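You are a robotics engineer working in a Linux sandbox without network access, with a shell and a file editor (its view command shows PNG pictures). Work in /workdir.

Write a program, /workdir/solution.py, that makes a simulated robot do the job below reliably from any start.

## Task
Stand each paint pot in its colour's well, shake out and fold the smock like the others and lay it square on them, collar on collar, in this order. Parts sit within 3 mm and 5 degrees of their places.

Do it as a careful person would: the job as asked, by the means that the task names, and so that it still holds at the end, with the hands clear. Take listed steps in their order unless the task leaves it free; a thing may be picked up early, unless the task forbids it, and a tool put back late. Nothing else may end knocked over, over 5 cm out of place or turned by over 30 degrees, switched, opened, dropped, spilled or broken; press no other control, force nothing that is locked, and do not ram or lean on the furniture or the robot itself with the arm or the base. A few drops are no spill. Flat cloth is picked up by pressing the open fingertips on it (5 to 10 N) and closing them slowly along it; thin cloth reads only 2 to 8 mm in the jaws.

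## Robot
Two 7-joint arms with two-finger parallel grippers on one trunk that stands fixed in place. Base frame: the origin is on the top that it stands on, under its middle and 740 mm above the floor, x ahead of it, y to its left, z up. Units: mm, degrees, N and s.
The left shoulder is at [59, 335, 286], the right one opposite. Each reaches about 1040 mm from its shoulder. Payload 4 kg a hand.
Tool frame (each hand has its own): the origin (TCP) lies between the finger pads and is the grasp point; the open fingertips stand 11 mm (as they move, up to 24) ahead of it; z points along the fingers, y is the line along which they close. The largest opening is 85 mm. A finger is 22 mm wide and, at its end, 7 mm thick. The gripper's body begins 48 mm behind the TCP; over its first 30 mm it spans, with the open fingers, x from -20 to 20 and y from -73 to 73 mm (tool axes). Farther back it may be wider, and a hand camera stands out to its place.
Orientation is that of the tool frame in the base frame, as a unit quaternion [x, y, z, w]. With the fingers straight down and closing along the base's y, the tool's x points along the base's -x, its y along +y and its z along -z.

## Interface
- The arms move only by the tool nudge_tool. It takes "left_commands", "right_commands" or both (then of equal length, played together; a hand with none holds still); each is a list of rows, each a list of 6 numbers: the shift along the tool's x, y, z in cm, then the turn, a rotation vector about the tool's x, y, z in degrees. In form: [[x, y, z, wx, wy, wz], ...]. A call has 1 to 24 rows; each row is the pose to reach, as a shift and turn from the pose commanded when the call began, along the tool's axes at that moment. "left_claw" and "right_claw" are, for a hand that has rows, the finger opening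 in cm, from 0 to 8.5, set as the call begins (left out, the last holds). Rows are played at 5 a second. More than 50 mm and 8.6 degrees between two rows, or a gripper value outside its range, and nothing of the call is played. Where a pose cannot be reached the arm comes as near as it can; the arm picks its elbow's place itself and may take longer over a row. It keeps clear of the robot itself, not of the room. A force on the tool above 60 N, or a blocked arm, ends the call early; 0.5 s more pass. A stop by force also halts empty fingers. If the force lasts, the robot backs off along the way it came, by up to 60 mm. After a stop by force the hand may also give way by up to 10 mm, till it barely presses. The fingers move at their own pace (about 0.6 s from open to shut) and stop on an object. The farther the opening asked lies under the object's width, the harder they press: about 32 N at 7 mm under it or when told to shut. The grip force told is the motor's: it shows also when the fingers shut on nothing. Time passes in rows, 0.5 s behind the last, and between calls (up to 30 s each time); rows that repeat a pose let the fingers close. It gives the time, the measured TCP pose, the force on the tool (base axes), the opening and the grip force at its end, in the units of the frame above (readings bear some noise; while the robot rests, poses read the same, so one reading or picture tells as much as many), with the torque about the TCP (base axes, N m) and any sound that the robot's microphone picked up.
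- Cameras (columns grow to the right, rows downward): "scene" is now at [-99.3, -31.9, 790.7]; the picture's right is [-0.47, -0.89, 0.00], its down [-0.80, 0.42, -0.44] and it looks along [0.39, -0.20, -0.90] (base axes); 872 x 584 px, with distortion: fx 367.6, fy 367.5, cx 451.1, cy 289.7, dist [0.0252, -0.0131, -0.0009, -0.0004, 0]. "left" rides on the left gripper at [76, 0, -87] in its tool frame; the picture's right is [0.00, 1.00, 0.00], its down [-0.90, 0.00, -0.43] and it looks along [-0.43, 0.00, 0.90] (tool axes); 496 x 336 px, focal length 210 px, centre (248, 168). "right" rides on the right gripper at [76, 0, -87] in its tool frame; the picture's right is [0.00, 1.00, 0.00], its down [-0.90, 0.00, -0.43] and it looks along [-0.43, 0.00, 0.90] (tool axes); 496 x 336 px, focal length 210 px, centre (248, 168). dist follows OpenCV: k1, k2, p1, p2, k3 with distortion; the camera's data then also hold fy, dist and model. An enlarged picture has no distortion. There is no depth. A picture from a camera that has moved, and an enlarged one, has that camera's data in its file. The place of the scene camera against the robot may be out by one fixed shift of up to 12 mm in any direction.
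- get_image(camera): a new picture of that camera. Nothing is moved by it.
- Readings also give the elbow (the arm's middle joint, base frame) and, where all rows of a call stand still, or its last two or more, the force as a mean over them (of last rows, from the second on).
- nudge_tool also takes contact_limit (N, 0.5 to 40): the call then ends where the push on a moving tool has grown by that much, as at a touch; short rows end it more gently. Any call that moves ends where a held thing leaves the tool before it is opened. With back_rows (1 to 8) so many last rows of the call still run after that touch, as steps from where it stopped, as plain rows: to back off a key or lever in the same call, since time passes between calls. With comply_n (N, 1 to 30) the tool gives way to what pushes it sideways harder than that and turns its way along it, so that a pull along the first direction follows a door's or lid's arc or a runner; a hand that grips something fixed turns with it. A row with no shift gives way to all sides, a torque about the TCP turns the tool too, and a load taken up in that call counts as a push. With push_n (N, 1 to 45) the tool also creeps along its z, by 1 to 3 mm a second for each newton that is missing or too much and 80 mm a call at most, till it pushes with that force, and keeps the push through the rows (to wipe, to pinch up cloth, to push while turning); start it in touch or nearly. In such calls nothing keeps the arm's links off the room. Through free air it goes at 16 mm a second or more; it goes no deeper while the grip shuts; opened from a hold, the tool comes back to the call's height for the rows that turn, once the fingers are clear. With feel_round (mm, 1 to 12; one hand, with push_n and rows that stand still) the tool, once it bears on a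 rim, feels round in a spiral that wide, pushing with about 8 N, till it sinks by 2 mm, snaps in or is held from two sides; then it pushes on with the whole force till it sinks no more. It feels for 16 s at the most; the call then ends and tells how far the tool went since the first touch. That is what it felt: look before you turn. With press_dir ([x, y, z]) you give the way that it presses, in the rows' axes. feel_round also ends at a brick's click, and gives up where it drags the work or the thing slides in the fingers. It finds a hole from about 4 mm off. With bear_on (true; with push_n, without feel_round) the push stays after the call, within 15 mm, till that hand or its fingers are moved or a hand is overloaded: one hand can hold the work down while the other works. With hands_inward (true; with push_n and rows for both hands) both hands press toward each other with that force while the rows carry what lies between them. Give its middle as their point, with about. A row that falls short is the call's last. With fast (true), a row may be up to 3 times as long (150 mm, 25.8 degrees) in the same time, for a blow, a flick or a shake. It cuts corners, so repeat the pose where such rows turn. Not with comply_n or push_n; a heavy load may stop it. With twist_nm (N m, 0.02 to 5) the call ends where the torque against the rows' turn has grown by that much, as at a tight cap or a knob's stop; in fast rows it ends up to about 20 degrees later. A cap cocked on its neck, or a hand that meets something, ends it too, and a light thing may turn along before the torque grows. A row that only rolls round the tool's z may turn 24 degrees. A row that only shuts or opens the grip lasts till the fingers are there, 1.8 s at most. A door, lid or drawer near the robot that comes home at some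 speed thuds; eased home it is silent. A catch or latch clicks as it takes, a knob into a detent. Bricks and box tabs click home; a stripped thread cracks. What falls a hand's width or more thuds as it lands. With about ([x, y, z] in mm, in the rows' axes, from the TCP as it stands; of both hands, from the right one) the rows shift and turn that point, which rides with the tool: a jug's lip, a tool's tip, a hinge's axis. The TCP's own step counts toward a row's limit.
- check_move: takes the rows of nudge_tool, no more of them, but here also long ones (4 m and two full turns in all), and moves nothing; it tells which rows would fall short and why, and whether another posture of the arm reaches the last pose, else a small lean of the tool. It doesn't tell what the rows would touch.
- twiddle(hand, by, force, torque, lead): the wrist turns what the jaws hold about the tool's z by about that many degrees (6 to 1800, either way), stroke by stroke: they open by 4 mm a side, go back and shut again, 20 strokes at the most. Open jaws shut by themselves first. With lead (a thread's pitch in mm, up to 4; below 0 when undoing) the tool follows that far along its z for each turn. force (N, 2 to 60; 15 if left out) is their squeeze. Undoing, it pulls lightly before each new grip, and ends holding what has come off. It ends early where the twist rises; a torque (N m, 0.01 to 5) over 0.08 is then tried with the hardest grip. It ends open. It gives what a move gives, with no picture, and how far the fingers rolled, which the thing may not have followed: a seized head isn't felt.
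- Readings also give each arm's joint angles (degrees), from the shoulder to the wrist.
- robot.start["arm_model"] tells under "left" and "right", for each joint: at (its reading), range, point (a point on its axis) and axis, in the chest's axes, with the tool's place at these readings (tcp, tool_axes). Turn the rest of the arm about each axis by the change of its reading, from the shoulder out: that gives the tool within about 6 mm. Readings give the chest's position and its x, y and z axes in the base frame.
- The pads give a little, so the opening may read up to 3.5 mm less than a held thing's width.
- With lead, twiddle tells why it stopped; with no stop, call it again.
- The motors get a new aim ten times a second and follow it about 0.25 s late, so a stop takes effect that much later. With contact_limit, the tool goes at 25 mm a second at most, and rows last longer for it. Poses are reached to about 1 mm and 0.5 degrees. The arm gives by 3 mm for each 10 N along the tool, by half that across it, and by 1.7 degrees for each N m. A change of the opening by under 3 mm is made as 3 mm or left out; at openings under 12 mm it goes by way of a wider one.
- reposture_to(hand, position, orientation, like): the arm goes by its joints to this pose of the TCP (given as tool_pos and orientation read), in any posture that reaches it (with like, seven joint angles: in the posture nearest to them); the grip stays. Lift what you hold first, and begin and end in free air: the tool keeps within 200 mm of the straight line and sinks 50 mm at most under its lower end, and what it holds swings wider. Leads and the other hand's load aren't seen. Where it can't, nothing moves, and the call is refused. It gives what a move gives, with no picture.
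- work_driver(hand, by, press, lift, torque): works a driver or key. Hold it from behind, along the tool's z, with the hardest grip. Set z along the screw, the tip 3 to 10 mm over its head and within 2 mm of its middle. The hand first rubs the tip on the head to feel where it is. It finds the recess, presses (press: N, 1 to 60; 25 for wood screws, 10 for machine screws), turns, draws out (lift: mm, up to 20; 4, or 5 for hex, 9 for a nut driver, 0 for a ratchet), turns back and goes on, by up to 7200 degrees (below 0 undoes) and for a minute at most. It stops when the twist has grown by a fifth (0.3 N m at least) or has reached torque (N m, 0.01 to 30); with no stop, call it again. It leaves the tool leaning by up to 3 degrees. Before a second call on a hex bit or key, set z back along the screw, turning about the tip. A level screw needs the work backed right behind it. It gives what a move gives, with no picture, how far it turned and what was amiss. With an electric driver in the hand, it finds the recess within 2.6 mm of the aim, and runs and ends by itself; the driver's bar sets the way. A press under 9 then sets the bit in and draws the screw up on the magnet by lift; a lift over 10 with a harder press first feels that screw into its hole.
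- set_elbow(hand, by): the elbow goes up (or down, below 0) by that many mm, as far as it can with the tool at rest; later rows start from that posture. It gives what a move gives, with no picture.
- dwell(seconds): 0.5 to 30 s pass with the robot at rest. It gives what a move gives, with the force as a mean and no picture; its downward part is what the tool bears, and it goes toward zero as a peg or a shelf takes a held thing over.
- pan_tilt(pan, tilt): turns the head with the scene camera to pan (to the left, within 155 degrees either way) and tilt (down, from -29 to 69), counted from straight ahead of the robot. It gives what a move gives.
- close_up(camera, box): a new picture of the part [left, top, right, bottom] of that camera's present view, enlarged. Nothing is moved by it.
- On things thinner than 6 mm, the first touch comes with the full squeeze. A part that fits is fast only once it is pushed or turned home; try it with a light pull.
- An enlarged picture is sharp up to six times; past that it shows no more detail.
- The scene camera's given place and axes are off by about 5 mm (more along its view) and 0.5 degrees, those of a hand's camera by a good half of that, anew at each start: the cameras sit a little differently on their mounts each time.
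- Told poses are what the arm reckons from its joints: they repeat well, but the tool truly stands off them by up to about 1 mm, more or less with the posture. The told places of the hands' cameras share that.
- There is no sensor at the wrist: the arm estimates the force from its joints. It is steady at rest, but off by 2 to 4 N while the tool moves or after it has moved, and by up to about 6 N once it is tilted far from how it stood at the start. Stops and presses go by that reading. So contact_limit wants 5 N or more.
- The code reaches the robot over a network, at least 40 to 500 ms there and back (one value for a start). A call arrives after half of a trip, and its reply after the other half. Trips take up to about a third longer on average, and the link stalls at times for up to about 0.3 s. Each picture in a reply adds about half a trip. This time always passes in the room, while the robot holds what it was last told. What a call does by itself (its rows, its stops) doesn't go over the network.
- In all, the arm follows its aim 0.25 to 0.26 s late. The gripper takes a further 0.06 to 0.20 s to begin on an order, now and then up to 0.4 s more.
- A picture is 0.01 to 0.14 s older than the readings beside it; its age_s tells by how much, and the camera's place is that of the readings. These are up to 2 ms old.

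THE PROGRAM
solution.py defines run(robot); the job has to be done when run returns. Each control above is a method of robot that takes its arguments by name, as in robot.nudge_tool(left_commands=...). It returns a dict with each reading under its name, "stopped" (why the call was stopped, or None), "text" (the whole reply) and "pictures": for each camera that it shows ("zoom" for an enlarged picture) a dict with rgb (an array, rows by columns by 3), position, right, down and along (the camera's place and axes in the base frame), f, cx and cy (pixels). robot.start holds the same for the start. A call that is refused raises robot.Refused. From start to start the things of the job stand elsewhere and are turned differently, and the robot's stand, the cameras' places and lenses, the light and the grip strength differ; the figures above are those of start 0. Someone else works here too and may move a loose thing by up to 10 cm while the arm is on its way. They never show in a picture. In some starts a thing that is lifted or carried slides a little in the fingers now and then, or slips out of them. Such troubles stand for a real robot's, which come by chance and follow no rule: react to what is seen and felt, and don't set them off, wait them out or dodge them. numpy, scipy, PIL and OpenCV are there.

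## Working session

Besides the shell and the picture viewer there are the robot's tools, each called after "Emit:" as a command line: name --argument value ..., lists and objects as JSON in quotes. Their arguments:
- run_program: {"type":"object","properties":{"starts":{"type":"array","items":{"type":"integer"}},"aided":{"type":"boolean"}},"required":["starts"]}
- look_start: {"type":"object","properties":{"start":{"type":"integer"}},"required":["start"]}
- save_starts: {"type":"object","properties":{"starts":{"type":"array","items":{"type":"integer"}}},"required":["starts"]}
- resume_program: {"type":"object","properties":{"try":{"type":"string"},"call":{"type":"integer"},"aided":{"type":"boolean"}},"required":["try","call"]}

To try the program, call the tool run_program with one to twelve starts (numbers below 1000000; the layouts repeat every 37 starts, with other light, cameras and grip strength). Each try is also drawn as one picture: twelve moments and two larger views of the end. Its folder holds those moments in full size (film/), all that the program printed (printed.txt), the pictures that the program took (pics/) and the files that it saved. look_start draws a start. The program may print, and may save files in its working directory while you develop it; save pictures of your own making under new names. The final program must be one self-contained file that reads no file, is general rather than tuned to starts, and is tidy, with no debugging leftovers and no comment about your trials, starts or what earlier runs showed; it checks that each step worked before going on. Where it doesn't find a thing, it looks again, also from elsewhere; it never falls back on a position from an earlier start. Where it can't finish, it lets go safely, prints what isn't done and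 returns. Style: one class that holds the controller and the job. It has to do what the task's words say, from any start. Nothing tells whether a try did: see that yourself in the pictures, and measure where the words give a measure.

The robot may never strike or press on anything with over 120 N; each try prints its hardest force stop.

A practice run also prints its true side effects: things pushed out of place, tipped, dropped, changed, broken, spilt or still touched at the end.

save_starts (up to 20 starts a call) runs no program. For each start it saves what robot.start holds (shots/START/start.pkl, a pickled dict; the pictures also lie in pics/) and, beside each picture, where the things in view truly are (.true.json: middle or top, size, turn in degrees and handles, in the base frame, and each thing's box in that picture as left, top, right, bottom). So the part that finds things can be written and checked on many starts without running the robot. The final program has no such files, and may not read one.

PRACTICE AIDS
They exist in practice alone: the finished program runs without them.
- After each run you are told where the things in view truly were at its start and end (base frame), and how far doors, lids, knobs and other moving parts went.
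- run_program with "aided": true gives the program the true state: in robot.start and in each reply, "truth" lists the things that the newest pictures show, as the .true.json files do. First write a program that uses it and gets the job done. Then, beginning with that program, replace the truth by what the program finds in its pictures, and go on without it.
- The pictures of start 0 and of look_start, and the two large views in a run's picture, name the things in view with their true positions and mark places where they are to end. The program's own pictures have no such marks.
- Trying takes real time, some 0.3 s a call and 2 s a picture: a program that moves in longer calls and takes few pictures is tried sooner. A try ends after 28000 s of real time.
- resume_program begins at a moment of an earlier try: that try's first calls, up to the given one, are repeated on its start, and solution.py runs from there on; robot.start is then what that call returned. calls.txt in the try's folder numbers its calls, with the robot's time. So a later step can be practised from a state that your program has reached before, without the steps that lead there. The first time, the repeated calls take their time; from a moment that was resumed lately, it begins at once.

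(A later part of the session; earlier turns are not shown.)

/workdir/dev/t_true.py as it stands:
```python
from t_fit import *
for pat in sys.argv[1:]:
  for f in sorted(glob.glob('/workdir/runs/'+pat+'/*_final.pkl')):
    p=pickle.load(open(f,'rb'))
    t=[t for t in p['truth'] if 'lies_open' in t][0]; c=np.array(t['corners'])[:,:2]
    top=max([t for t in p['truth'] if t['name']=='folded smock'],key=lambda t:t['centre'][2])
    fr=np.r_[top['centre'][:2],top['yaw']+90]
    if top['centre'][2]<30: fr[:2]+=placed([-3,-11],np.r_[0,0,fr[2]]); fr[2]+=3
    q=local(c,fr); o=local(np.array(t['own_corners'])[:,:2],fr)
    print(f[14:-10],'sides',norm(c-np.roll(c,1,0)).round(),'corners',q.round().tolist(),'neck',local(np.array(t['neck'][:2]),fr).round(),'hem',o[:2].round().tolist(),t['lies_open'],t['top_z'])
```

Emit:
resume_program --try "047_start118" --call 271 --aided true

```text
start 118: the program ran to its end; ended at 519 s after 17 calls; force stops 0; side effects: pile board was pushed out of place; picture: runs/048_start118/film.png
truly, at the start (base frame, mm): paint pot middle [359.0, 353.0, 23.0], turned 92.0 degrees; paint pot middle [401.0, 227.0, 32.0], turned -164.0 degrees; paint pot middle [408.0, 82.0, 32.0], turned 15.0 degrees; paint pot middle [507.0, 68.0, 32.0], turned 36.0 degrees; paint pot middle [383.0, 143.0, 32.0], turned 176.0 degrees; yellow painting smock middle [95.0, -615.0, 32.0], its own corners (two of the hem, then the upper outer ends) [[74.0, -691.0, 1.0], [89.0, -620.0, 1.0], [205.0, -601.0, 1.0], [4.0, -642.0, 1.0]], the middle of its top edge [143.0, -543.0, 5.0], 20% lying open; pots board middle [370.0, 165.0, 5.0], turned 90.0 degrees; beech pot holder middle [288.0, 165.0, 18.0], turned 90.0 degrees
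truly, at the end (base frame, mm): paint pot middle [259.0, 106.0, 40.0], turned 46.0 degrees; paint pot middle [259.0, 165.0, 40.0], turned -149.0 degrees; paint pot middle [257.0, 224.0, 40.0], turned 15.0 degrees; paint pot middle [318.0, 107.0, 40.0], turned 20.0 degrees; paint pot middle [319.0, 224.0, 40.0], turned 176.0 degrees; yellow painting smock middle [404.0, -250.0, 62.0], its own corners (two of the hem, then the upper outer ends) [[308.0, -347.0, 44.0], [318.0, -198.0, 60.0], [340.0, -174.0, 68.0], [360.0, -240.0, 62.0]], the middle of its top edge [292.0, -258.0, 52.0], 30% lying open; folded smock middle [401.0, -244.0, 40.0], turned 91.0 degrees; folded smock middle [391.0, -247.0, 19.0], turned 88.0 degrees
```

```bash
cd /workdir/dev; grep NOTE ../runs/048_start118/log.txt; python t_true.py '048_*' 2>&1 | tail -1; cp ../runs/047_start118/memo_271.pkl ../runs/048_start118/memo_000.pkl; python show.py 2 1200 '047_start118/*_final' '048_start118/*_final'; rm ../runs/048_start118/memo_000.pkl
```

```text
NOTE folded [455.5 103.6 -91.3] [180.6 209.5] neck 3 bulge 4 fill 0.96
NOTE pinch {'left': array([527.1,  92.4,  20. ,  -1.3, -16. ,   0.4]), 'right': array([383. ,  92.4,  20. ,  -1.3,   8. ,  -0.2])}
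NOTE overhang [-3.8  4.7 18.8 -2.7] neck [-18. 115.] 6.4 [ -2.2  -8.  -24.   -8.   -5.   -9.  -10.6]
048_start118/288 sides [197. 180. 206. 200.] corners [[-92.0, -104.0], [88.0, -105.0], [83.0, 102.0], [-117.0, 91.0]] neck [-12. 109.] hem [[-101.0, 95.0], [47.0, 82.0]] 0.3 83.0
```

View /workdir/dev/v.jpg

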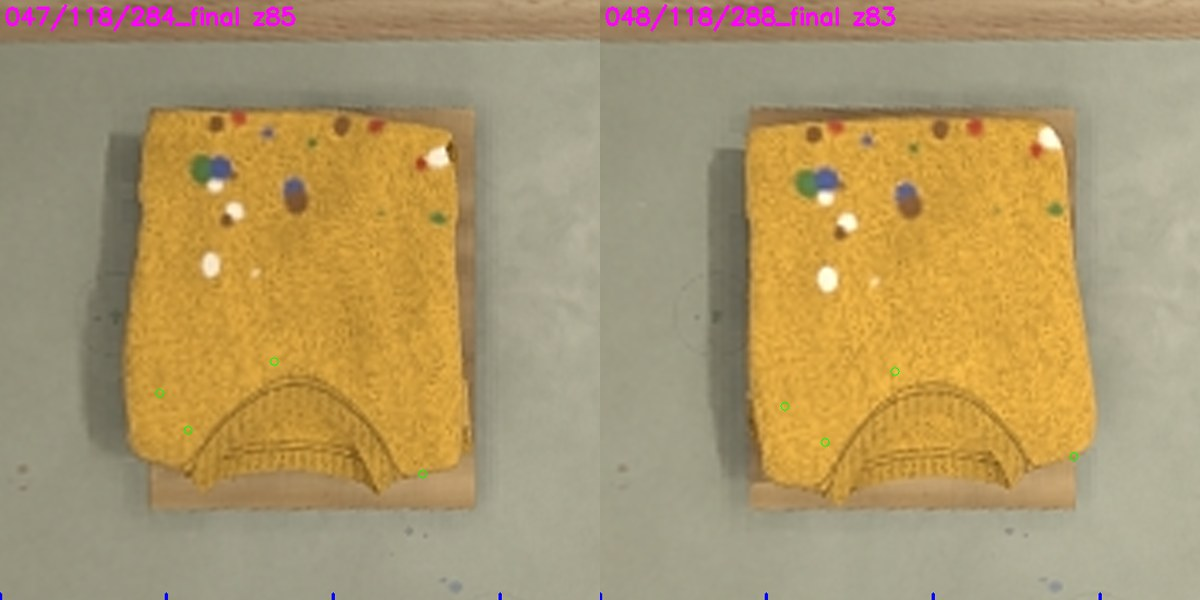

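```bash
cd /workdir && ls && diff -u src_bak7/d_cloth.py src/d_cloth.py; cat dev/build.py; wc -l src/*.py
```

```text
dev
pics
runs
shots
solution.py
src
src_bak1
src_bak2
src_bak3
src_bak4
src_bak5
src_bak6
src_bak7
start0
--- src_bak7/d_cloth.py	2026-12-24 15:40:30.142936306 +0000
+++ src/d_cloth.py	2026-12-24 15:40:30.160333399 +0000
@@ -91,7 +91,7 @@
         widths, creases = edges.sum(1), wrinkles(patch_tones(picture, self.pile, [0, -15], [68, 50], top))
         flaws = np.r_[outside(cells, self.pile, FOLDED).max() - 21, widths.max() - FOLDED[0] - 23,
                       widths.max() - widths[:4].mean() - 36, (edges - np.median(edges, 0)).max() - 14,
-                      abs(neck - [0, NECK_ON_PILE]) - 23, 2 * creases - 16]
+                      abs(neck - [0, NECK_ON_PILE]) - [23, 17], 2 * creases - 16]
         self.note('overhang', np.r_[local(cells, self.pile).max(0), -local(cells, self.pile).min(0)] - np.tile(FOLDED / 2, 2), 'neck', neck, round(clearness, 1), flaws)
         return clearness > 1.5 and (flaws < leeway).all()
 
@@ -271,7 +271,7 @@
         True if the whole length of that side was stretched between the hands.
         """
         left, right, depth = self.bench()
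-        rise = np.array([0, abs(local(self.where('right')[:2], frame)[0]) - 138])
+        rise = np.array([0, abs(local(self.where('right')[:2], frame)[0]) - 140])
         middle = np.clip(right + 251, left - 205, left - 183)
         held = self.shake_out(middle, rise, 370)
         if held:
@@ -358,14 +358,15 @@
             hem, neck = -mirrored(np.array([placed([0, 25], frame), neck_middle(cells, frame, side)]), *crease)[1]
             tucked = max(norm(cells - tip).min() for tip in placed(HALF_OUTLINE[6] * [[1, 1], [-1, 1]], frame))
             body = patch_tones(picture, frame, [70 * side, 135], [60, 95], 8)
-            flaws = np.array([misfit - 5, abs(hem - 79) - 14, abs(neck - 89) - 15, tucked - 17, wrinkles(body) - 7])
+            flaws = np.array([misfit - 5, abs(hem - 79) - 14, abs(neck - 91) - 12, tucked - 17, wrinkles(body) - 7])
             self.note('fit', frame, np.array(crease), 'misfit %.1f hem %.0f neck %.0f area %.0f' % (misfit, hem, neck, len(cells) * .09), flaws, paint(body).sum() > 35, taut)
             spread = self.sleeve_shows(outline, frame, side) and len(cells) * 9 > 70000 and misses < 2
             face_down = paint(body).sum() < 35
             ready = taut and face_down and (flaws < turn * np.array([0.1, 0.6, 0.6, 0.5, 0.25])).all()
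             if not spread or heading(frame[2]) @ self.leftward > 0 or lays > 6 - 2 * face_down and not ready:
-                # A sleeve's tip is wanted. While none shows, the ends are swapped, which lets it fall out.
-                origin = placed([-200 * side, 0], frame) if spread else cells.mean(0) - 300 * self.leftward * (len(cells) * 9 > 45000)
+                # A sleeve's tip is wanted. While none shows, the other tips are taken by turns, which lets it fall out.
+                way = (self.leftward, self.forward)[turn % 2] * (len(cells) * 9 > 45000)
+                origin = placed([-200 * side, 0], frame) if spread else cells.mean(0) - 300 * way
                 taut, lays = False, 0
                 held = self.take_ends(self.tip_grip('right', cells, origin, 32 + 10 * misses), cells.mean(0))
                 if held:
@@ -455,7 +456,7 @@
         span = norm(first['left'][:2] - first['right'][:2]) + 2
 
         def station(middle, z, angle, lean=0):
-            return {h: pose(middle + side * span / 2 * heading(frame[2] + 90 + angle), z, first[h][3] + angle * (1 - 30 / turn),
+            return {h: pose(middle + side * span / 2 * heading(frame[2] + 90 + angle), z, first[h][3] + angle * (1 - 25 * side / turn),
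                             lean * heading(frame[2] + angle)) for h, side in zip(HANDS, (1, -1))}
 
         outward = -heading(self.pile[2])
@@ -479,8 +480,8 @@
                 return False
             self.memo()
             cells, frame, size = package
-            turn = wrap(self.pile[2] - frame[2] + 178)
-            later = [pose(placed([0, 60], self.pile) - frame[:2], 0, turn - 30)]
+            turn = wrap(self.pile[2] - frame[2] + 180)
+            later = [pose(placed([0, 60], self.pile) - frame[:2], 0, turn - 25)]
             if self.pinch_at(self.end_grips(cells, frame, 20, later), 45):
                 return self.turn_onto_pile(frame, size, turn) and self.lies_square(leeway)
         return False
import sys, glob
src=''.join(open(f).read() for f in sorted(glob.glob('/workdir/src/*.py')))
open('/workdir/dev/job.py','w').write(src)
if len(sys.argv)>1:
    if sys.argv[1]=='final': open('/workdir/solution.py','w').write(src)
    else: open('/workdir/solution.py','w').write(src+'\n'+open('/workdir/dev/trace.py').read()+open('/workdir/dev/res.py').read()+'\n'+open(sys.argv[1]).read())
  387 src/a_head.py
  304 src/b_core.py
  403 src/c_pots.py
  535 src/d_cloth.py
    9 src/z_note.py
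 1638 total
```

```bash
cd /workdir && cat src/a_head.py
```

```text
"""Stand the paint pots in their wells, then shake out, fold and stack the smock.

Lengths are in mm and angles in degrees, in the robot's base frame. A hand pose is
[x, y, z, yaw, lean x, lean y]: the point of the shut fingertips, the heading of the
camera side with the fingers down, and the way the fingers then swing from the vertical.
"""
import itertools

import cv2
import numpy as np
from scipy.interpolate import CubicHermiteSpline
from scipy.optimize import least_squares
from scipy.spatial.transform import Rotation

HANDS = ('left', 'right')
OTHER = {'left': 'right', 'right': 'left'}

# The robot
UPPER_ARM, FOREARM, WRIST_TO_TIP, TCP_TO_TIP, PAD_TO_TIP = 421, 314, 334, 24, 12
CAMERA_FROM_TIP = np.array([76., 0., -111.])
HAND_BALLS = np.array([[0, 0, -20, 22], [0, 0, -60, 40], [0, 0, -110, 42], [72, 0, -111, 32], [45, 0, -160, 50]])
ARM_RADIUS, ARM_GAP = 48, 45
CLEAR_ROWS = 0.57   # share of a hand camera's rows that the fingers never cover

# The pots and their holder
COLOURS = ('red', 'orange', 'green', 'blue', 'black')
POT_RADIUS, POT_HEIGHT, LID_RADIUS, LID_HEIGHT = 17.5, 45, 18.7, 10.5
HOLE_RADIUS, RING_RADIUS, BOARD_TOP, WELL_FLOOR, HOLDER_TOP = 18.2, 24, 9, 17.5, 27
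HOLDER = np.array([176, 120])
PAD_HEIGHT = 39     # where the pads grip a standing pot, over its foot
CARRY_HEIGHT = 105

# The smocks. Points on one are given from the middle of its hem: to the side, then toward the collar.
HALF_OUTLINE = np.array([[0, 0], [160, 0], [158, 255], [190, 228], [245, 300], [140, 373], [52, 422], [0, 412]])
FOLDED, PILE_BOARD, PILE_TOP, NECK_ON_PILE = np.array([189, 229]), np.array([220, 270]), 51, 107
PACKAGE = np.array([180, 211])  # the size to fold to: it spreads to that of the others when it is laid on them
HEM_WIDTH = 158     # the hem is folded narrower, so that it stays hidden under the top layer
ATTEMPTS = 4
NECK_HALF_WIDTH = 47
SHOULDERS = 320     # where the folded sides are followed, from the hem
SLEEVE_GRIP = 195   # how far to the side a sleeve is pinched


def heading(angle):
    return np.array([np.cos(np.radians(angle)), np.sin(np.radians(angle))])


def bearing(vector):
    return np.degrees(np.arctan2(vector[1], vector[0]))


def wrap(angle):
    return (angle + 180) % 360 - 180


def across(vector):
    return np.array([-vector[1], vector[0]])


def norm(vector):
    return np.linalg.norm(vector, axis=-1)


def placed(points, frame):
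    """Plane points from a frame [x, y, heading], whose second axis has that heading, in the base frame."""
    return frame[:2] + np.asarray(points) @ [heading(frame[2] - 90), heading(frame[2])]


def local(points, frame):
    return (points - frame[:2]) @ np.array([heading(frame[2] - 90), heading(frame[2])]).T


def pose(point, z, yaw, lean=(0, 0)):
    return np.array([point[0], point[1], z, yaw, lean[0], lean[1]], float)


def swing(lean):
    return Rotation.from_rotvec([lean[1], -lean[0], 0], degrees=True).as_matrix()


def axes(p):
    """The tool's axes at a pose, as the columns of a matrix."""
    c, s = heading(p[3])
    return swing(p[4:]) @ np.array([[c, s, 0], [s, -c, 0], [0, 0, -1]])


def pose_of(tip, frame):
    """The pose with these tool axes and this fingertip point."""
    flat = norm(frame[:2, 2])
    lean = frame[:2, 2] / max(flat, 1e-9) * np.degrees(np.arctan2(flat, -frame[2, 2]))
    return pose(tip, tip[2], bearing(swing(lean).T @ frame[:, 0]), lean)


def hand_points(p, opening):
    """The points that stand out most on a hand with this opening."""
    half = opening / 2
    points = [[x, side * y, z] for side in (-1, 1) for x, y, z in (
        (-11, half + 3, -1), (11, half + 3, -1), (0, half + 14, -9), (-11, half + 14, -9), (11, half + 14, -9),
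        (0, half + 22, -35), (-14, half + 32, -48), (14, half + 32, -48), (0, 60, -72),
        (95, 20, -99), (60, 20, -99), (-55, 20, -106), (80, 45, -150))]
    return p[:3] + points @ axes(p).T


def outside(points, frame, size):
    """How far plane points lie outside an oblong about a frame's origin."""
    return (abs(local(points, frame)) - size / 2).max(-1)


def lifted(points, z):
    points = np.asarray(points, float)
    return np.concatenate([points, np.full(points.shape[:-1] + (1,), float(z))], -1)


def project(picture, points):
    """Pixel places of points in space; far outside the picture for those it can't show."""
    rays = np.asarray(points, float) - picture['position']
    depth = np.maximum(rays @ picture['along'], 1e-3)
    x, y = rays @ picture['right'] / depth, rays @ picture['down'] / depth
    r2 = np.minimum(x * x + y * y, 3)
    k1, k2, p1, p2, k3 = picture.get('dist', np.zeros(5))
    gain = 1 + k1 * r2 + k2 * r2 ** 2 + k3 * r2 ** 3
    x, y = np.clip(x, -5, 5), np.clip(y, -5, 5)
    x, y = x * gain + 2 * p1 * x * y + p2 * (r2 + 2 * x * x), y * gain + p1 * (r2 + 2 * y * y) + 2 * p2 * x * y
    return np.stack([picture['cx'] + picture['f'] * x, picture['cy'] + picture.get('fy', picture['f']) * y], -1)


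def sample(picture, points):
    """Colours at a grid of points in space, with the table's colour as 1; NaN where unseen."""
    uv = project(picture, points).astype(np.float32)
    return cv2.remap(picture['tones'], uv[..., 0], uv[..., 1], cv2.INTER_LINEAR,
                     borderMode=cv2.BORDER_CONSTANT, borderValue=(np.nan,) * 3)


def grid(centre, reach, step):
    """A square grid of plane points; x grows with the row and y with the column."""
    line = np.arange(-reach, reach + step / 2, step)
    return np.stack(np.meshgrid(centre[0] + line, centre[1] + line, indexing='ij'), -1)


def coloured(tones, name):
    """Mask of the samples that have a material's colour."""
    r, g, b = np.moveaxis(tones, -1, 0)
    if name == 'red':
        return (g < 0.5 * r) & (b < 0.55 * r) & (b > 0.7 * g) & (r > 0.35)
    if name == 'orange':
        return (g < 0.64 * r) & (b < 0.34 * r) & (b < 0.68 * g) & (r > 0.45)
    if name == 'green':
        return (r < 0.82 * g) & (b < 0.8 * g) & (g > 0.2)
    if name == 'blue':
        return (r < 0.72 * b) & (g < 0.76 * b) & (b > 0.35)
    if name == 'black':
        return (r < 0.58) & (g < 0.48) & (b < 0.52) & (np.ptp(tones, axis=-1) < 0.16)
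    if name == 'beech':
        return (g > 0.53 * r) & (g < 0.72 * r) & (b >= 0.34 * r) & (b < 0.58 * r) & (r > 0.7)
    if name == 'wood':
        return (g > 0.53 * r) & (g < 0.88 * r) & (b >= 0.34 * r) & (b < 0.78 * r)
    return (abs(r - g) < 0.04 * g) & (abs(b - g) < 0.08 * g) & (g > 0.45)


def painted(tones, colour):
    """Whether samples of a pot show this colour and no other; glare may hide black."""
    return all((coloured(tones, name).mean() > 0.25) == (name == colour) for name in COLOURS if name != 'black')


def disc(radius):
    line = np.arange(-int(radius), int(radius) + 1)
    return (np.hypot(line[:, None], line) <= radius).astype(np.uint8)


def tidy(mask, close, opening):
    """Bridges gaps and drops specks of these radii (in cells)."""
    mask = cv2.morphologyEx(mask.astype(np.uint8), cv2.MORPH_CLOSE, disc(close))
    return cv2.morphologyEx(mask, cv2.MORPH_OPEN, disc(opening)) > 0


def yellow(tones):
    """Mask of the cloth in a grid of colours; against wood it has to be the stronger in colour."""
    r, g, b = np.moveaxis(tones, -1, 0)
    strength = 1 - 2 * b / (r + g + 1e-3)
    wood = cv2.dilate(tidy((strength > 0.16) & (strength < 0.45), 0, 3).astype(np.uint8), disc(3))
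    return (strength > 0.31 + 0.16 * wood) & (g > 0.64 * r) & (g < 0.98 * r) & (r > 0.2)


def blobs(mask):
    """The connected parts of a mask, with their holes filled, the largest first."""
    outlines = cv2.findContours(mask.astype(np.uint8), cv2.RETR_EXTERNAL, cv2.CHAIN_APPROX_NONE)[0]
    outlines = sorted(outlines, key=cv2.contourArea, reverse=True)[:8]
    return [cv2.drawContours(np.zeros(mask.shape, np.uint8), [o], 0, 1, -1) > 0 for o in outlines]


def rim(mask):
    return mask & (cv2.erode(mask.astype(np.uint8), disc(1)) == 0)


def climb(score, starts, steps, halvings=4):
    """The best of some rows of parameters, improved in ever smaller steps, and its score."""
    starts = np.asarray(starts, float)
    best = starts[score(starts).argmax()]
    moves = np.array(list(itertools.product((0, -1, 1), repeat=len(best)))) * steps
    for _ in range(60):
        scores = score(best + moves)
        best = best + moves[scores.argmax()]
        if scores.argmax() == 0:
            moves, halvings = moves / 2, halvings - 1
            if halvings < 0:
                break
    return best, scores.max()


def contrast(picture, points, normals, palest=np.inf):
    """How clearly the picture shows an edge along each row of points in space, where the inside isn't too pale."""
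    steps = [norm(np.log((sample(picture, points + gap * normals) + 0.05)
                         / (sample(picture, points - gap * normals) + 0.05))) for gap in (0.4, 1, 2.5)]
    inside = sample(picture, points - 1.5 * normals).min(-1) < palest
    return (inside * np.tanh(np.nan_to_num(steps) * 1.5)).mean((0, 2))


def fit_circle(picture, guess, reach, radii, free_height=False):
    """Middle and contrast of level circles about one point within reach of a guess."""
    normals = np.tile(lifted(heading(np.arange(0, 360, 7.5)).T, 0), (len(radii), 1))
    outline = np.repeat(radii, 48)[:, None] * normals
    return climb(lambda middles: contrast(picture, middles[:, None] + outline, normals),
                 lifted(grid(guess, reach, 1).reshape(-1, 2), guess[2]), [0.5, 0.5, 4 * free_height])


def fit_held_pot(picture, foot, frame):
    """Shift (along x and z of a frame) from its expected foot, and contrast, of a pot that is gripped along y."""
    lid, base = (lifted(heading(angles).T, 0) for angles in (np.r_[130:231:5], np.r_[-50:51:5]))
    outline = np.vstack([LID_RADIUS * lid + [0, 0, POT_HEIGHT - 0.5], POT_RADIUS * base + [0, 0, 0.5]]) @ frame.T
    normals = np.vstack([lid, base]) @ frame.T

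    def score(shifts):
        points = foot + (shifts @ frame[:, ::2].T)[:, None] + outline
        return contrast(picture, points, normals, 0.6) - abs(shifts) @ [1 / 100, 1 / 45]

    return climb(score, list(itertools.product(range(-9, 10), range(-14, 10))), [0.5, 0.5])


def fit_lying_pot(picture, guess):
    """Middle, heading of the lid and contrast of a lying pot that is seen from above."""
    along = np.linspace(-POT_HEIGHT / 2 + 2, POT_HEIGHT / 2 - 1.5, 16)
    radii = np.where(along > POT_HEIGHT / 2 - LID_HEIGHT, LID_RADIUS, POT_RADIUS)
    arc = heading(np.linspace(25, 155, 8)).T
    outline = np.vstack([np.c_[along, side * radii, 0 * along + 2, np.tile([0, side, 0], (16, 1))] for side in (-1, 1)]
                        + [np.c_[np.full(8, end * POT_HEIGHT / 2), radius * arc, np.tile([end, 0, 0], (8, 1))]
                           for end, radius in ((-1, POT_RADIUS - 1), (1, LID_RADIUS - 1))])

    def score(pots):
        turns = Rotation.from_euler('z', pots[:, 3:], degrees=True).as_matrix().transpose(0, 2, 1)
        return contrast(picture, pots[:, None, :3] + outline[:, :3] @ turns, outline[:, 3:] @ turns)

    starts = [[*point, LID_RADIUS, angle] for point in grid(guess, 6, 3).reshape(-1, 2) for angle in range(0, 180, 9)]
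    first = climb(score, starts, [1, 1, 3, 3])
    return max(first, climb(score, [first[0] + [0, 0, 0, 180]], [1, 1, 3, 3]), key=lambda fit: fit[1])


def smock_distance(points):
    """How far points in a smock's own frame lie outside (or, below 0, inside) its flat outline."""
    points = np.stack([abs(points[..., 0]), points[..., 1]], -1)[..., None, :]
    starts, edges = HALF_OUTLINE[:-1], np.diff(HALF_OUTLINE, axis=0)
    offsets = points - starts
    shares = np.clip((offsets * edges).sum(-1) / (edges ** 2).sum(-1), 0, 1)
    rising = offsets[..., 1] / np.where(edges[:, 1], edges[:, 1], 1e-9)
    crossings = ((rising >= 0) & (rising < 1) & (rising * edges[:, 0] > offsets[..., 0])).sum(-1)
    return norm(offsets - shares[..., None] * edges).min(-1) * (1 - 2 * (crossings % 2))


def mirrored(points, offset, angle):
    """Plane points mirrored in the line that lies this far along a heading, and their distance past it."""
    normal = np.moveaxis(heading(angle), 0, -1)
    past = (points * normal).sum(-1) - offset
    return points - 2 * past[..., None] * normal, past


def fit_smock(outline, crease):
    """Fits a smock with one fold to outline points; gives its frame, the fold (offset, heading) and the misfit."""
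    middle = outline.mean(0)
    outline = outline[::max(1, len(outline) // 110)] - middle
    distances = smock_distance(grid((0, 230), 600, 3)).astype(np.float32)

    def score(shapes):
        x, y, turn, offset, angle = shapes.T[..., None]
        images, past = mirrored(outline, offset, angle)
        c, s = heading(turn)
        layers = []
        for dx, dy in ((p[..., 0] - x, p[..., 1] - y) for p in (outline, images)):
            row, column = (((600 + d) / 3).astype(np.float32) for d in (dx * s - dy * c, dx * c + dy * s))
            layers.append(cv2.remap(distances, column, row, cv2.INTER_LINEAR, borderMode=cv2.BORDER_REPLICATE))
        return -np.minimum(abs(np.maximum(np.minimum(*layers), past)), 22).mean(-1)

    fits = []
    offset, angle = crease[0] - middle @ heading(crease[1]), crease[1]
    for sector in range(0, 360, 60):
        starts = [[*(heading(angle) * (offset - depth) + heading(angle + 90) * aside), turn, offset, angle]
                  for turn in range(sector, sector + 60, 6) for depth in range(0, 240, 15) for aside in range(-60, 61, 20)]
        fits.append(climb(score, starts, [6, 6, 3, 4, 2], 2))
    (x, y, turn, offset, angle), fit = max(fits, key=lambda fit: fit[1])
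    return np.r_[middle + [x, y] - 230 * heading(turn), turn], (offset + middle @ heading(angle), angle), -fit


def straight_side(cells, rough):
    """Offset and heading of the side of a patch that faces about along a heading."""
    angles = rough + np.arange(-12, 12.1, 0.5)
    angle = angles[np.percentile((cells - cells.mean(0)) @ heading(angles), 99, axis=0).argmin()]
    return (cells @ heading(angle)).max(), angle


def outline_of(points, known, cloth):
    """The points round a patch, but for those where it goes on out of sight."""
    row, column = cv2.findContours(cloth.astype(np.uint8), cv2.RETR_EXTERNAL, cv2.CHAIN_APPROX_NONE)[0][0][:, 0, ::-1].T
    clear = cv2.erode(known.astype(np.uint8), disc(2))[row, column] > 0
    return points[row[clear], column[clear]]


def neck_middle(cells, frame, side):
    """The middle of the neck of a smock that lies along a frame, told by the neck's tip on one side."""
    flat = local(cells, frame) * [side, 1] - [NECK_HALF_WIDTH, 0]
    flat = flat[abs(flat[:, 0]) < 32]
    return placed(flat[flat[:, 1] > flat[:, 1].max() - 4].mean(0) * [side, 1], frame) if len(flat) else frame[:2] + np.nan


def seams(picture, frame):
    """How much a folded smock shows of the dark lines of a neckband at the end that its frame points to."""
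    tones = sample(picture, lifted(placed(grid((0, 0), 45, 1) * [1, 0.6] + [0, 68], frame), PILE_TOP))
    light = cv2.blur(np.nan_to_num(tones[..., 0]), (1, 5))
    lines = cv2.morphologyEx(light, cv2.MORPH_BLACKHAT, np.ones((1, 13), np.uint8))
    plain = cv2.erode(yellow(tones).astype(np.uint8), disc(6))
    return (plain * lines).mean()


def find_collar(picture, frame, height):
    """Where in its frame a folded smock's neck lies, by the dark arc of the front seam, and how clear that is."""
    arc = 58 * heading(np.linspace(200, 340, 29)).T
    necks = grid((0, NECK_ON_PILE), 60, 2).reshape(-1, 2)
    inner, seam, outer = (
        np.log(np.nan_to_num(sample(picture, lifted(placed(necks[:, None] + scale * arc, frame), height))[..., 0], nan=1) + 0.05)
        for scale in (0.9, 1, 1.1))
    darkness = 100 * np.clip(np.minimum(inner, outer) - seam, -0.05, 0.1).mean(1)
    return necks[darkness.argmax()], darkness.max()


def patch_tones(picture, frame, middle, reach, height):
    """Colours over an oblong that is given in a frame."""
    return sample(picture, lifted(placed(grid((0, 0), 1, 1 / 30) * reach + middle, frame), height))


def paint(tones):
    """Mask of the paint spots, which only a smock's front has."""
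    r, g, b = np.moveaxis(tones, -1, 0)
    return (g < 0.62 * r) | (g > r) | (b > 0.62 * g)


def wrinkles(tones):
    """How strongly creases shade the cloth, in percent."""
    light = np.log(np.nan_to_num(tones[..., 0], nan=1) + 0.02)
    light[cv2.dilate(paint(tones).astype(np.uint8), disc(4)) > 0] = np.median(light)
    return 100 * np.percentile(abs(cv2.GaussianBlur(light, (0, 0), 1.5) - cv2.GaussianBlur(light, (0, 0), 6)), 98)


def steered(first, last, side):
    """Frames that take a board, pushed square on a long edge, as near to a frame as gentle bends allow."""
    way = last[:2] - first[:2]
    normals = [side * heading(frame[2] + 90) for frame in (first, last)]
    straight, length = bearing(sum(normals)), norm(way)
    end = first[:2] + length * heading(straight + np.clip(wrap(bearing(way) - straight), -length / 45, length / 45))
    curve = CubicHermiteSpline([0, 1], [first[:2], end], length * np.array(normals))
    return [np.r_[curve(share), wrap(bearing(side * curve(share, 1)) - 90)] for share in np.linspace(0, 1, int(length / 48) + 2)]


def sides(flat, rows):
    """How far a patch, given in its own frame, reaches to either side at some distances along it."""
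    rows = [flat[abs(flat[:, 1] - along) < 3, 0] for along in rows]
    return np.array([[row.max(initial=0), -row.min(initial=0)] for row in rows])


def boxed(cells, rough):
    """The frame (at the middle of its low end, about along a heading) and the width and length of an oblong patch."""
    frame = np.r_[cells.mean(0), rough]
    for _ in range(3):
        flat = local(cells, frame)
        rows = np.linspace(*np.percentile(flat[:, 1], [8, 85]), 20)
        slope, middle = np.polyfit(rows, sides(flat, rows) @ [0.5, -0.5], 1)
        frame = np.r_[placed([middle, 0], frame), frame[2] - np.degrees(np.arctan(slope))]
    flat = local(cells, frame)
    end = flat[abs(flat[:, 0]) < 20, 1].min(initial=0)
    size = np.ptp(np.percentile(flat[:, 0], [2, 98])) / 0.96, flat[:, 1].max() - end
    return np.r_[placed([0, end], frame), frame[2]], np.array(size)
```

```bash
cd /workdir && cat src/b_core.py src/z_note.py
```

```text
class Job:
    """The controller and the job."""

    def __init__(self, robot):
        self.robot = robot
        self.state = robot.start
        chest = np.array(self.state['chest position'])
        models = self.state['arm_model']
        self.shoulder = {h: chest + [*models[h]['point'][0][:2], models[h]['point'][1][2]] for h in HANDS}
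        self.handed = {h: np.sign(models[h]['axis'][0][2]) for h in HANDS}
        self.table_colour = {}
        self.mount_error = {}
        self.scene_shift = np.zeros(3)
        self.last_hand, self.lid_width = 'right', 2 * LID_RADIUS
        self.forward = self.leftward = self.far = None
        self.left = -np.inf
        self.wells, self.pots, self.seated = {}, {}, set()
        self.pile = self.smock = None
        self.blocked, self.mistaken = [], []

    # ---------------------------------------------------------------- arms

    def call(self, control, **arguments):
        reply = getattr(self.robot, control)(**arguments)
        if 'left_tool_pos' in reply:
            self.state = reply
        return reply

    def where(self, hand):
        frame = Rotation.from_quat(self.state[hand + '_orientation']).as_matrix()
        return pose_of(np.array(self.state[hand + '_tool_pos']) + TCP_TO_TIP * frame[:, 2], frame)

    def width(self, hand):
        return self.state[hand + '_grip_width']

    def posture(self, hand, p):
        """Elbow, wrist and the wrist's bend and roll at a pose, with the elbow at its highest."""
        fingers = axes(p)[:, 2]
        wrist = p[:3] - WRIST_TO_TIP * fingers
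        span = wrist - self.shoulder[hand]
        length = np.clip(norm(span), UPPER_ARM - FOREARM + 1, UPPER_ARM + FOREARM - 1)
        corner = np.arccos((UPPER_ARM ** 2 + length ** 2 - FOREARM ** 2) / (2 * UPPER_ARM * length))
        rise = np.arctan2(span[2], norm(span[:2])) + corner
        elbow = self.shoulder[hand] + UPPER_ARM * np.r_[np.cos(rise) * heading(bearing(span)), np.sin(rise)]
        bend = np.degrees(np.arccos(np.clip(fingers @ (wrist - elbow) / norm(wrist - elbow), -1, 1)))
        return elbow, wrist, bend, wrap(p[3] - bearing(span))

    def slack(self, hand, p):
        """By how much a pose keeps inside each of the arm's limits."""
        _, wrist, bend, _ = self.posture(hand, p)
        span = wrist - self.shoulder[hand]
        return np.array([norm(span) - 268, 705 - norm(span), norm(span[:2]) - 200, 3 * (111 - bend),
                         norm(wrist[:2] - self.shoulder[OTHER[hand]][:2]) - 200, norm(wrist[:2]) - 90])

    def in_reach(self, hand, p):
        return self.slack(hand, p).min() > 0

    def wall_room(self, p):
        """By how much the wrist keeps off the wall on the left; it needs more where the elbow is near the wall too."""
        wrist = p[:3] - WRIST_TO_TIP * axes(p)[:, 2]
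        return self.left - wrist[:2] @ self.leftward - (210 if self.by_wall('left') else 130)

    def by_wall(self, hand):
        return self.left - self.shoulder[hand][:2] @ self.leftward < 175

    def gap(self, poses):
        """The least distance between the two arms, each taken as a chain of balls."""
        balls = []
        for hand, p in poses.items():
            joints = [self.shoulder[hand] * [1, 1, 0], self.shoulder[hand], *self.posture(hand, p)[:2], p[:3] - 150 * axes(p)[:, 2]]
            balls.append(np.vstack([np.linspace(joints[:-1], joints[1:], 9).reshape(-1, 3), p[:3] + HAND_BALLS[:, :3] @ axes(p).T]))
        radii = np.r_[np.full(36, ARM_RADIUS), HAND_BALLS[:, 3]]
        return (norm(balls[0][:, None] - balls[1]) - radii[:, None] - radii).min()

    def feasible(self, poses):
        """The poses, leaned by as little as brings them in reach and keeps the arms apart."""
        poses = {h: self.reachable(h, p) for h, p in poses.items()}
        if len(poses) == 1 or self.gap(poses) > ARM_GAP - 3:
            return poses

        def leaned(leans):
            return {h: pose_of(p[:3], swing(lean) @ axes(p)) for (h, p), lean in zip(poses.items(), leans.reshape(2, 2))}

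        def strain(leans):
            slack = [self.slack(h, p) - 4 for h, p in leaned(leans).items()]
            return np.r_[leans / 5, np.minimum(np.r_[self.gap(leaned(leans)) - ARM_GAP, np.ravel(slack)], 0)]

        return leaned(least_squares(strain, np.zeros(4), x_scale=10, max_nfev=20).x)

    def reachable(self, hand, p):
        """The pose, leaned off the wall and to or from the shoulder by as little as brings it in reach."""
        outward = heading(bearing(p[:2] - self.shoulder[hand][:2]))
        frame = swing(self.leftward * np.clip(np.degrees(-self.wall_room(p) / WRIST_TO_TIP), 0, 25)) @ axes(p)
        for angle in sorted(range(-50, 86, 2), key=abs):
            leaned = pose_of(p[:3], swing(outward * angle) @ frame)
            if self.in_reach(hand, leaned):
                return leaned
        return p

    def between(self, hand, a, b, share):
        """A pose on the way from a to b; the wrist turns the way that stays inside its range."""
        roll = [self.posture(hand, p)[3] for p in (a, b)]
        swept = wrap((b[3] - roll[1]) - (a[3] - roll[0]))
        step = b - a
        step[3] = roll[1] - roll[0] + swept
        return a + share * step

    def rows(self, ways, step, turn):
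        """Poses of equal number for the hands, through their waypoints, in steps that the arm takes."""
        path = [{h: self.where(h) for h in ways}]

        def steps(goals, slack):
            first, last = path[-1], self.feasible(goals)
            count = max(1, int(np.ceil(max(self.stride(first[h], last[h], step, turn) for h in ways) - slack)))
            return [{h: self.between(h, first[h], last[h], (i + 1) / count) for h in ways} for i in range(count)]

        for waypoints in zip(*ways.values()):
            for marks in steps(dict(zip(ways, waypoints)), 0):
                path += steps(marks, 0.05)
        return {h: [row[h] for row in path[1:]] for h in ways}

    @staticmethod
    def stride(a, b, step, turn):
        first, second = axes(a), axes(b)
        shift = norm(b[:3] - a[:3] - TCP_TO_TIP * (second[:, 2] - first[:, 2]))
        angle = np.degrees(np.arccos(np.clip((np.trace(first.T @ second) - 1) / 2, -1, 1)))
        return max(shift / step, angle / turn)

    def play(self, paths, claws=None, **options):
        """Plays poses as rows; returns why the robot stopped, if it did."""
        for first in range(0, len(next(iter(paths.values()))), 24):
            arguments = dict(options)
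            for hand, path in paths.items():
                here = self.where(hand)
                frame = axes(here)
                arguments[hand + '_commands'] = [
                    [*(frame.T @ (p[:3] - here[:3] - TCP_TO_TIP * (axes(p)[:, 2] - frame[:, 2])) / 10).tolist(),
                     *Rotation.from_matrix(frame.T @ axes(p)).as_rotvec(degrees=True).tolist()]
                    for p in path[first:first + 24]]
                if claws and hand in claws:
                    arguments[hand + '_claw'] = claws[hand] / 10
            try:
                stopped = self.call('nudge_tool', **arguments)['stopped']
            except self.robot.Refused as refusal:
                stopped = str(refusal)
            if stopped:
                return stopped
        return None

    def move(self, ways, claws=None, step=44, turn=7.5, rest=0, **options):
        """Takes hands through waypoints; true if they arrive."""
        ways = {h: [w] if isinstance(w, np.ndarray) else w for h, w in ways.items()}
        paths = {h: path + path[-1:] * rest for h, path in self.rows(ways, step, turn).items()}
        if self.play(paths, claws, **options):
            return False
        return all(self.stride(self.where(h), path[-1], 12, 4) < 1 for h, path in paths.items())

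    def grip(self, claws, rows=1, **options):
        arguments = {h + '_commands': [[0] * 6] * rows for h in claws}
        arguments.update({h + '_claw': width / 10 for h, width in claws.items() if width is not None})
        return self.call('nudge_tool', **arguments, **options)

    def raise_elbow(self, hand):
        """Brings back an elbow that has drifted to the side or behind the shoulder, or a wrist that has bent over."""
        here, joints = self.where(hand), self.state[hand + '_joint angles']
        drift = self.state[hand + '_elbow'] - self.posture(hand, here)[0]
        astray = joints[5] < 0 or joints[1] < 3 and here[2] > 300 or self.by_wall(hand) and drift[:2] @ self.leftward > 18
        if astray and self.state[hand + '_gripper_force'] < 5:
            self.unwind(hand)
        elif norm(drift) > 90:
            try:
                self.call('set_elbow', hand=hand, by=250)
            except self.robot.Refused:
                pass

    def travel(self, hand, goal, claw=None, height=130):
        """Takes one hand to a pose, over the things on the table."""
        self.raise_elbow(hand)
        here = self.where(hand)
        way = [goal]
        if norm(goal[:2] - here[:2]) > 15 or abs(wrap(goal[3] - here[3])) > 15:
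            way = [pose(p, height, p[3], p[4:]) for p in (here, goal) if p[2] < height - 5] + way
        return self.move({hand: way}, None if claw is None else {hand: claw})

    def rest_pose(self, hand):
        """Where a hand waits: high over the table, clear of the pots and of the wall on the left."""
        base = self.shoulder[hand][:2]
        middle = self.holder() @ self.leftward
        side = min(middle + 380, self.left - 150) if hand == 'left' else middle - 420
        offset = np.clip(side - base @ self.leftward, *((-60, 300) if hand == 'left' else (-300, 0)))
        point = base + self.spot(np.sqrt(420 ** 2 - offset ** 2), offset)
        return pose(point, 330, bearing(point - base))

    def park(self, hand):
        goal = self.rest_pose(hand)
        if norm(self.where(hand)[:3] - goal[:3]) > 40 and (self.by_wall(hand) or not self.travel(hand, goal, 85)):
            self.unwind(hand)

    def unwind(self, hand):
        """Goes by the joints to the rest pose, with the elbow up and off the wall, and the wrist in mid range."""
        here, goal = self.where(hand), self.rest_pose(hand)
        if here[2] < 170:
            self.move({hand: pose(here, 180, here[3], here[4:])})
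        elbow, _, bend, _ = self.posture(hand, goal)
        slope = np.degrees(np.arccos((elbow - self.shoulder[hand])[2] / UPPER_ARM))
        aside = 25 * self.by_wall(hand)
        joints = [self.handed[hand] * (goal[3] - aside), slope, aside, 180 - bend - slope, 0, bend, 0]
        try:
            self.call('reposture_to', hand=hand, position=(goal[:3] + [0, 0, TCP_TO_TIP]).tolist(),
                      orientation=Rotation.from_matrix(axes(goal)).as_quat().tolist(), like=list(map(float, joints)))
        except self.robot.Refused:
            self.move({hand: goal})

    # ---------------------------------------------------------------- cameras

    def camera_pose(self, hand, point, height, yaw, pitch=0):
        """The pose that puts a hand's camera at this height over a point."""
        p = pose(point, height, yaw, heading(yaw) * pitch)
        for _ in range(3):
            p[:3] = np.r_[point, height] - axes(p) @ CAMERA_FROM_TIP
            p = self.reachable(hand, p)
        return p

    def view_pose(self, hand, point, height, yaw):
        """A pose whose camera, at this height, has a point in the middle of its free view, from as steeply as it can."""
        outward = heading(bearing(point[:2] - self.shoulder[hand][:2]))
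        poses = []
        for angle in sorted(range(-30, 50, 2), key=abs):
            frame = swing(outward * angle) @ axes(pose(point, 0, yaw, heading(yaw) * 5))
            sight = frame @ [-0.16, 0, 1]
            poses.append(pose_of(point + sight / sight[2] * (height - point[2]) - frame @ CAMERA_FROM_TIP, frame))
        return next((p for p in poses if self.in_reach(hand, p)), poses[0])

    def corrected(self, picture, error):
        """A hand camera's picture with the error of its mount (shift, turn; camera axes) taken out."""
        frame = np.array([picture[k] for k in ('right', 'down', 'along')]).T
        right, down, along = (frame @ Rotation.from_rotvec(error[3:], degrees=True).as_matrix()).T
        return dict(picture, position=picture['position'] + frame @ error[:3], right=right, down=down, along=along)

    def prepared(self, camera, picture, whole):
        """Adds a picture's colours as shares of the table's, which takes out the light and the cast."""
        rgb = cv2.GaussianBlur(picture['rgb'].astype(np.float32), (0, 0), 0.7)
        if whole:
            points = grid((200, -100), 900, 15)
            bare = norm(points - [150, -100]) < 450 if self.far is None else self.on_table(points, 20)
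            seen = sample(dict(picture, tones=rgb), lifted(points, 0))[bare]
            r, g, b = seen.T
            seen = seen[(r < 1.14 * g) & (r > 0.75 * g) & (b > 0.68 * g) & (b < 1.1 * g) & (g > 70)]
            if len(seen) > 60 or camera not in self.table_colour:
                self.table_colour[camera] = np.median(seen if len(seen) else rgb.reshape(-1, 3), 0)
        picture = dict(picture, tones=rgb / self.table_colour[camera])
        if camera == 'scene':
            return dict(picture, position=picture['position'] + self.scene_shift)
        return self.corrected(picture, self.mount_error[camera]) if camera in self.mount_error else picture

    def look(self, camera):
        picture = self.prepared(camera, self.call('get_image', camera=camera)['pictures'][camera], True)
        if camera != 'scene':
            picture['tones'][int(CLEAR_ROWS * len(picture['tones'])):] = np.nan
        return picture

    def enlarge(self, camera, picture, point, reach):
        """A close-up of what lies within reach of a point that the picture shows."""
        corners = project(picture, lifted(grid(point, reach, 2 * reach), point[2])).reshape(-1, 2)
        size = picture['tones'].shape[1::-1]
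        low = np.clip(corners.min(0), 0, np.subtract(size, 24))
        box = [*low, *np.clip(corners.max(0), low + 24, size)]
        reply = self.call('close_up', camera=camera, box=[int(x) for x in box])
        return self.prepared(camera, reply['pictures']['zoom'], False)

    # ---------------------------------------------------------------- the table

    def on_table(self, points, margin=0):
        """Which plane points lie between the robot and the table's far edge."""
        ahead = points @ self.forward
        return (ahead > self.far - 760) & (ahead < self.far - margin)

    def spot(self, ahead, aside):
        """The plane point with these coordinates along the table's axes."""
        return ahead * self.forward + aside * self.leftward

    def find_table(self, picture):
        """Finds the table's far edge and its axes; true if a long straight edge shows."""
        points = grid((200, -150), 1100, 4)
        tones = sample(picture, lifted(points, 0))
        top = np.any(blobs(tidy(coloured(tones, 'table'), 2, 4))[:2], 0)
        inside = cv2.erode(np.isfinite(tones[..., 0]).astype(np.uint8), disc(4)) > 0
        border = points[rim(top) & inside]
        best = 0
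        for angle in np.arange(-60, 60, 0.25):
            counts, steps = np.histogram(border @ heading(angle), np.arange(250, 1000, 3))
            counts = np.convolve(counts, [1, 2, 1], 'same')
            if counts.max() > best:
                best, self.forward, self.far = counts.max(), heading(angle), steps[counts.argmax()] + 3.5
        self.leftward = across(self.forward)
        return best > 100

    def find_wall(self, picture):
        """Takes the wall on the left to stand where the table ends, as far as pictures have shown it."""
        points = grid((200, 100), 800, 4)
        bare = tidy(coloured(sample(picture, lifted(points, 0)), 'table'), 1, 6) & self.on_table(points, 30)
        if bare.any():
            self.left = max(self.left, np.percentile(points[bare] @ self.leftward, 99.7))

    def note(self, *things):
        pass

    def keep(self, *things, **more):
        pass

    def memo(self):
        pass
```

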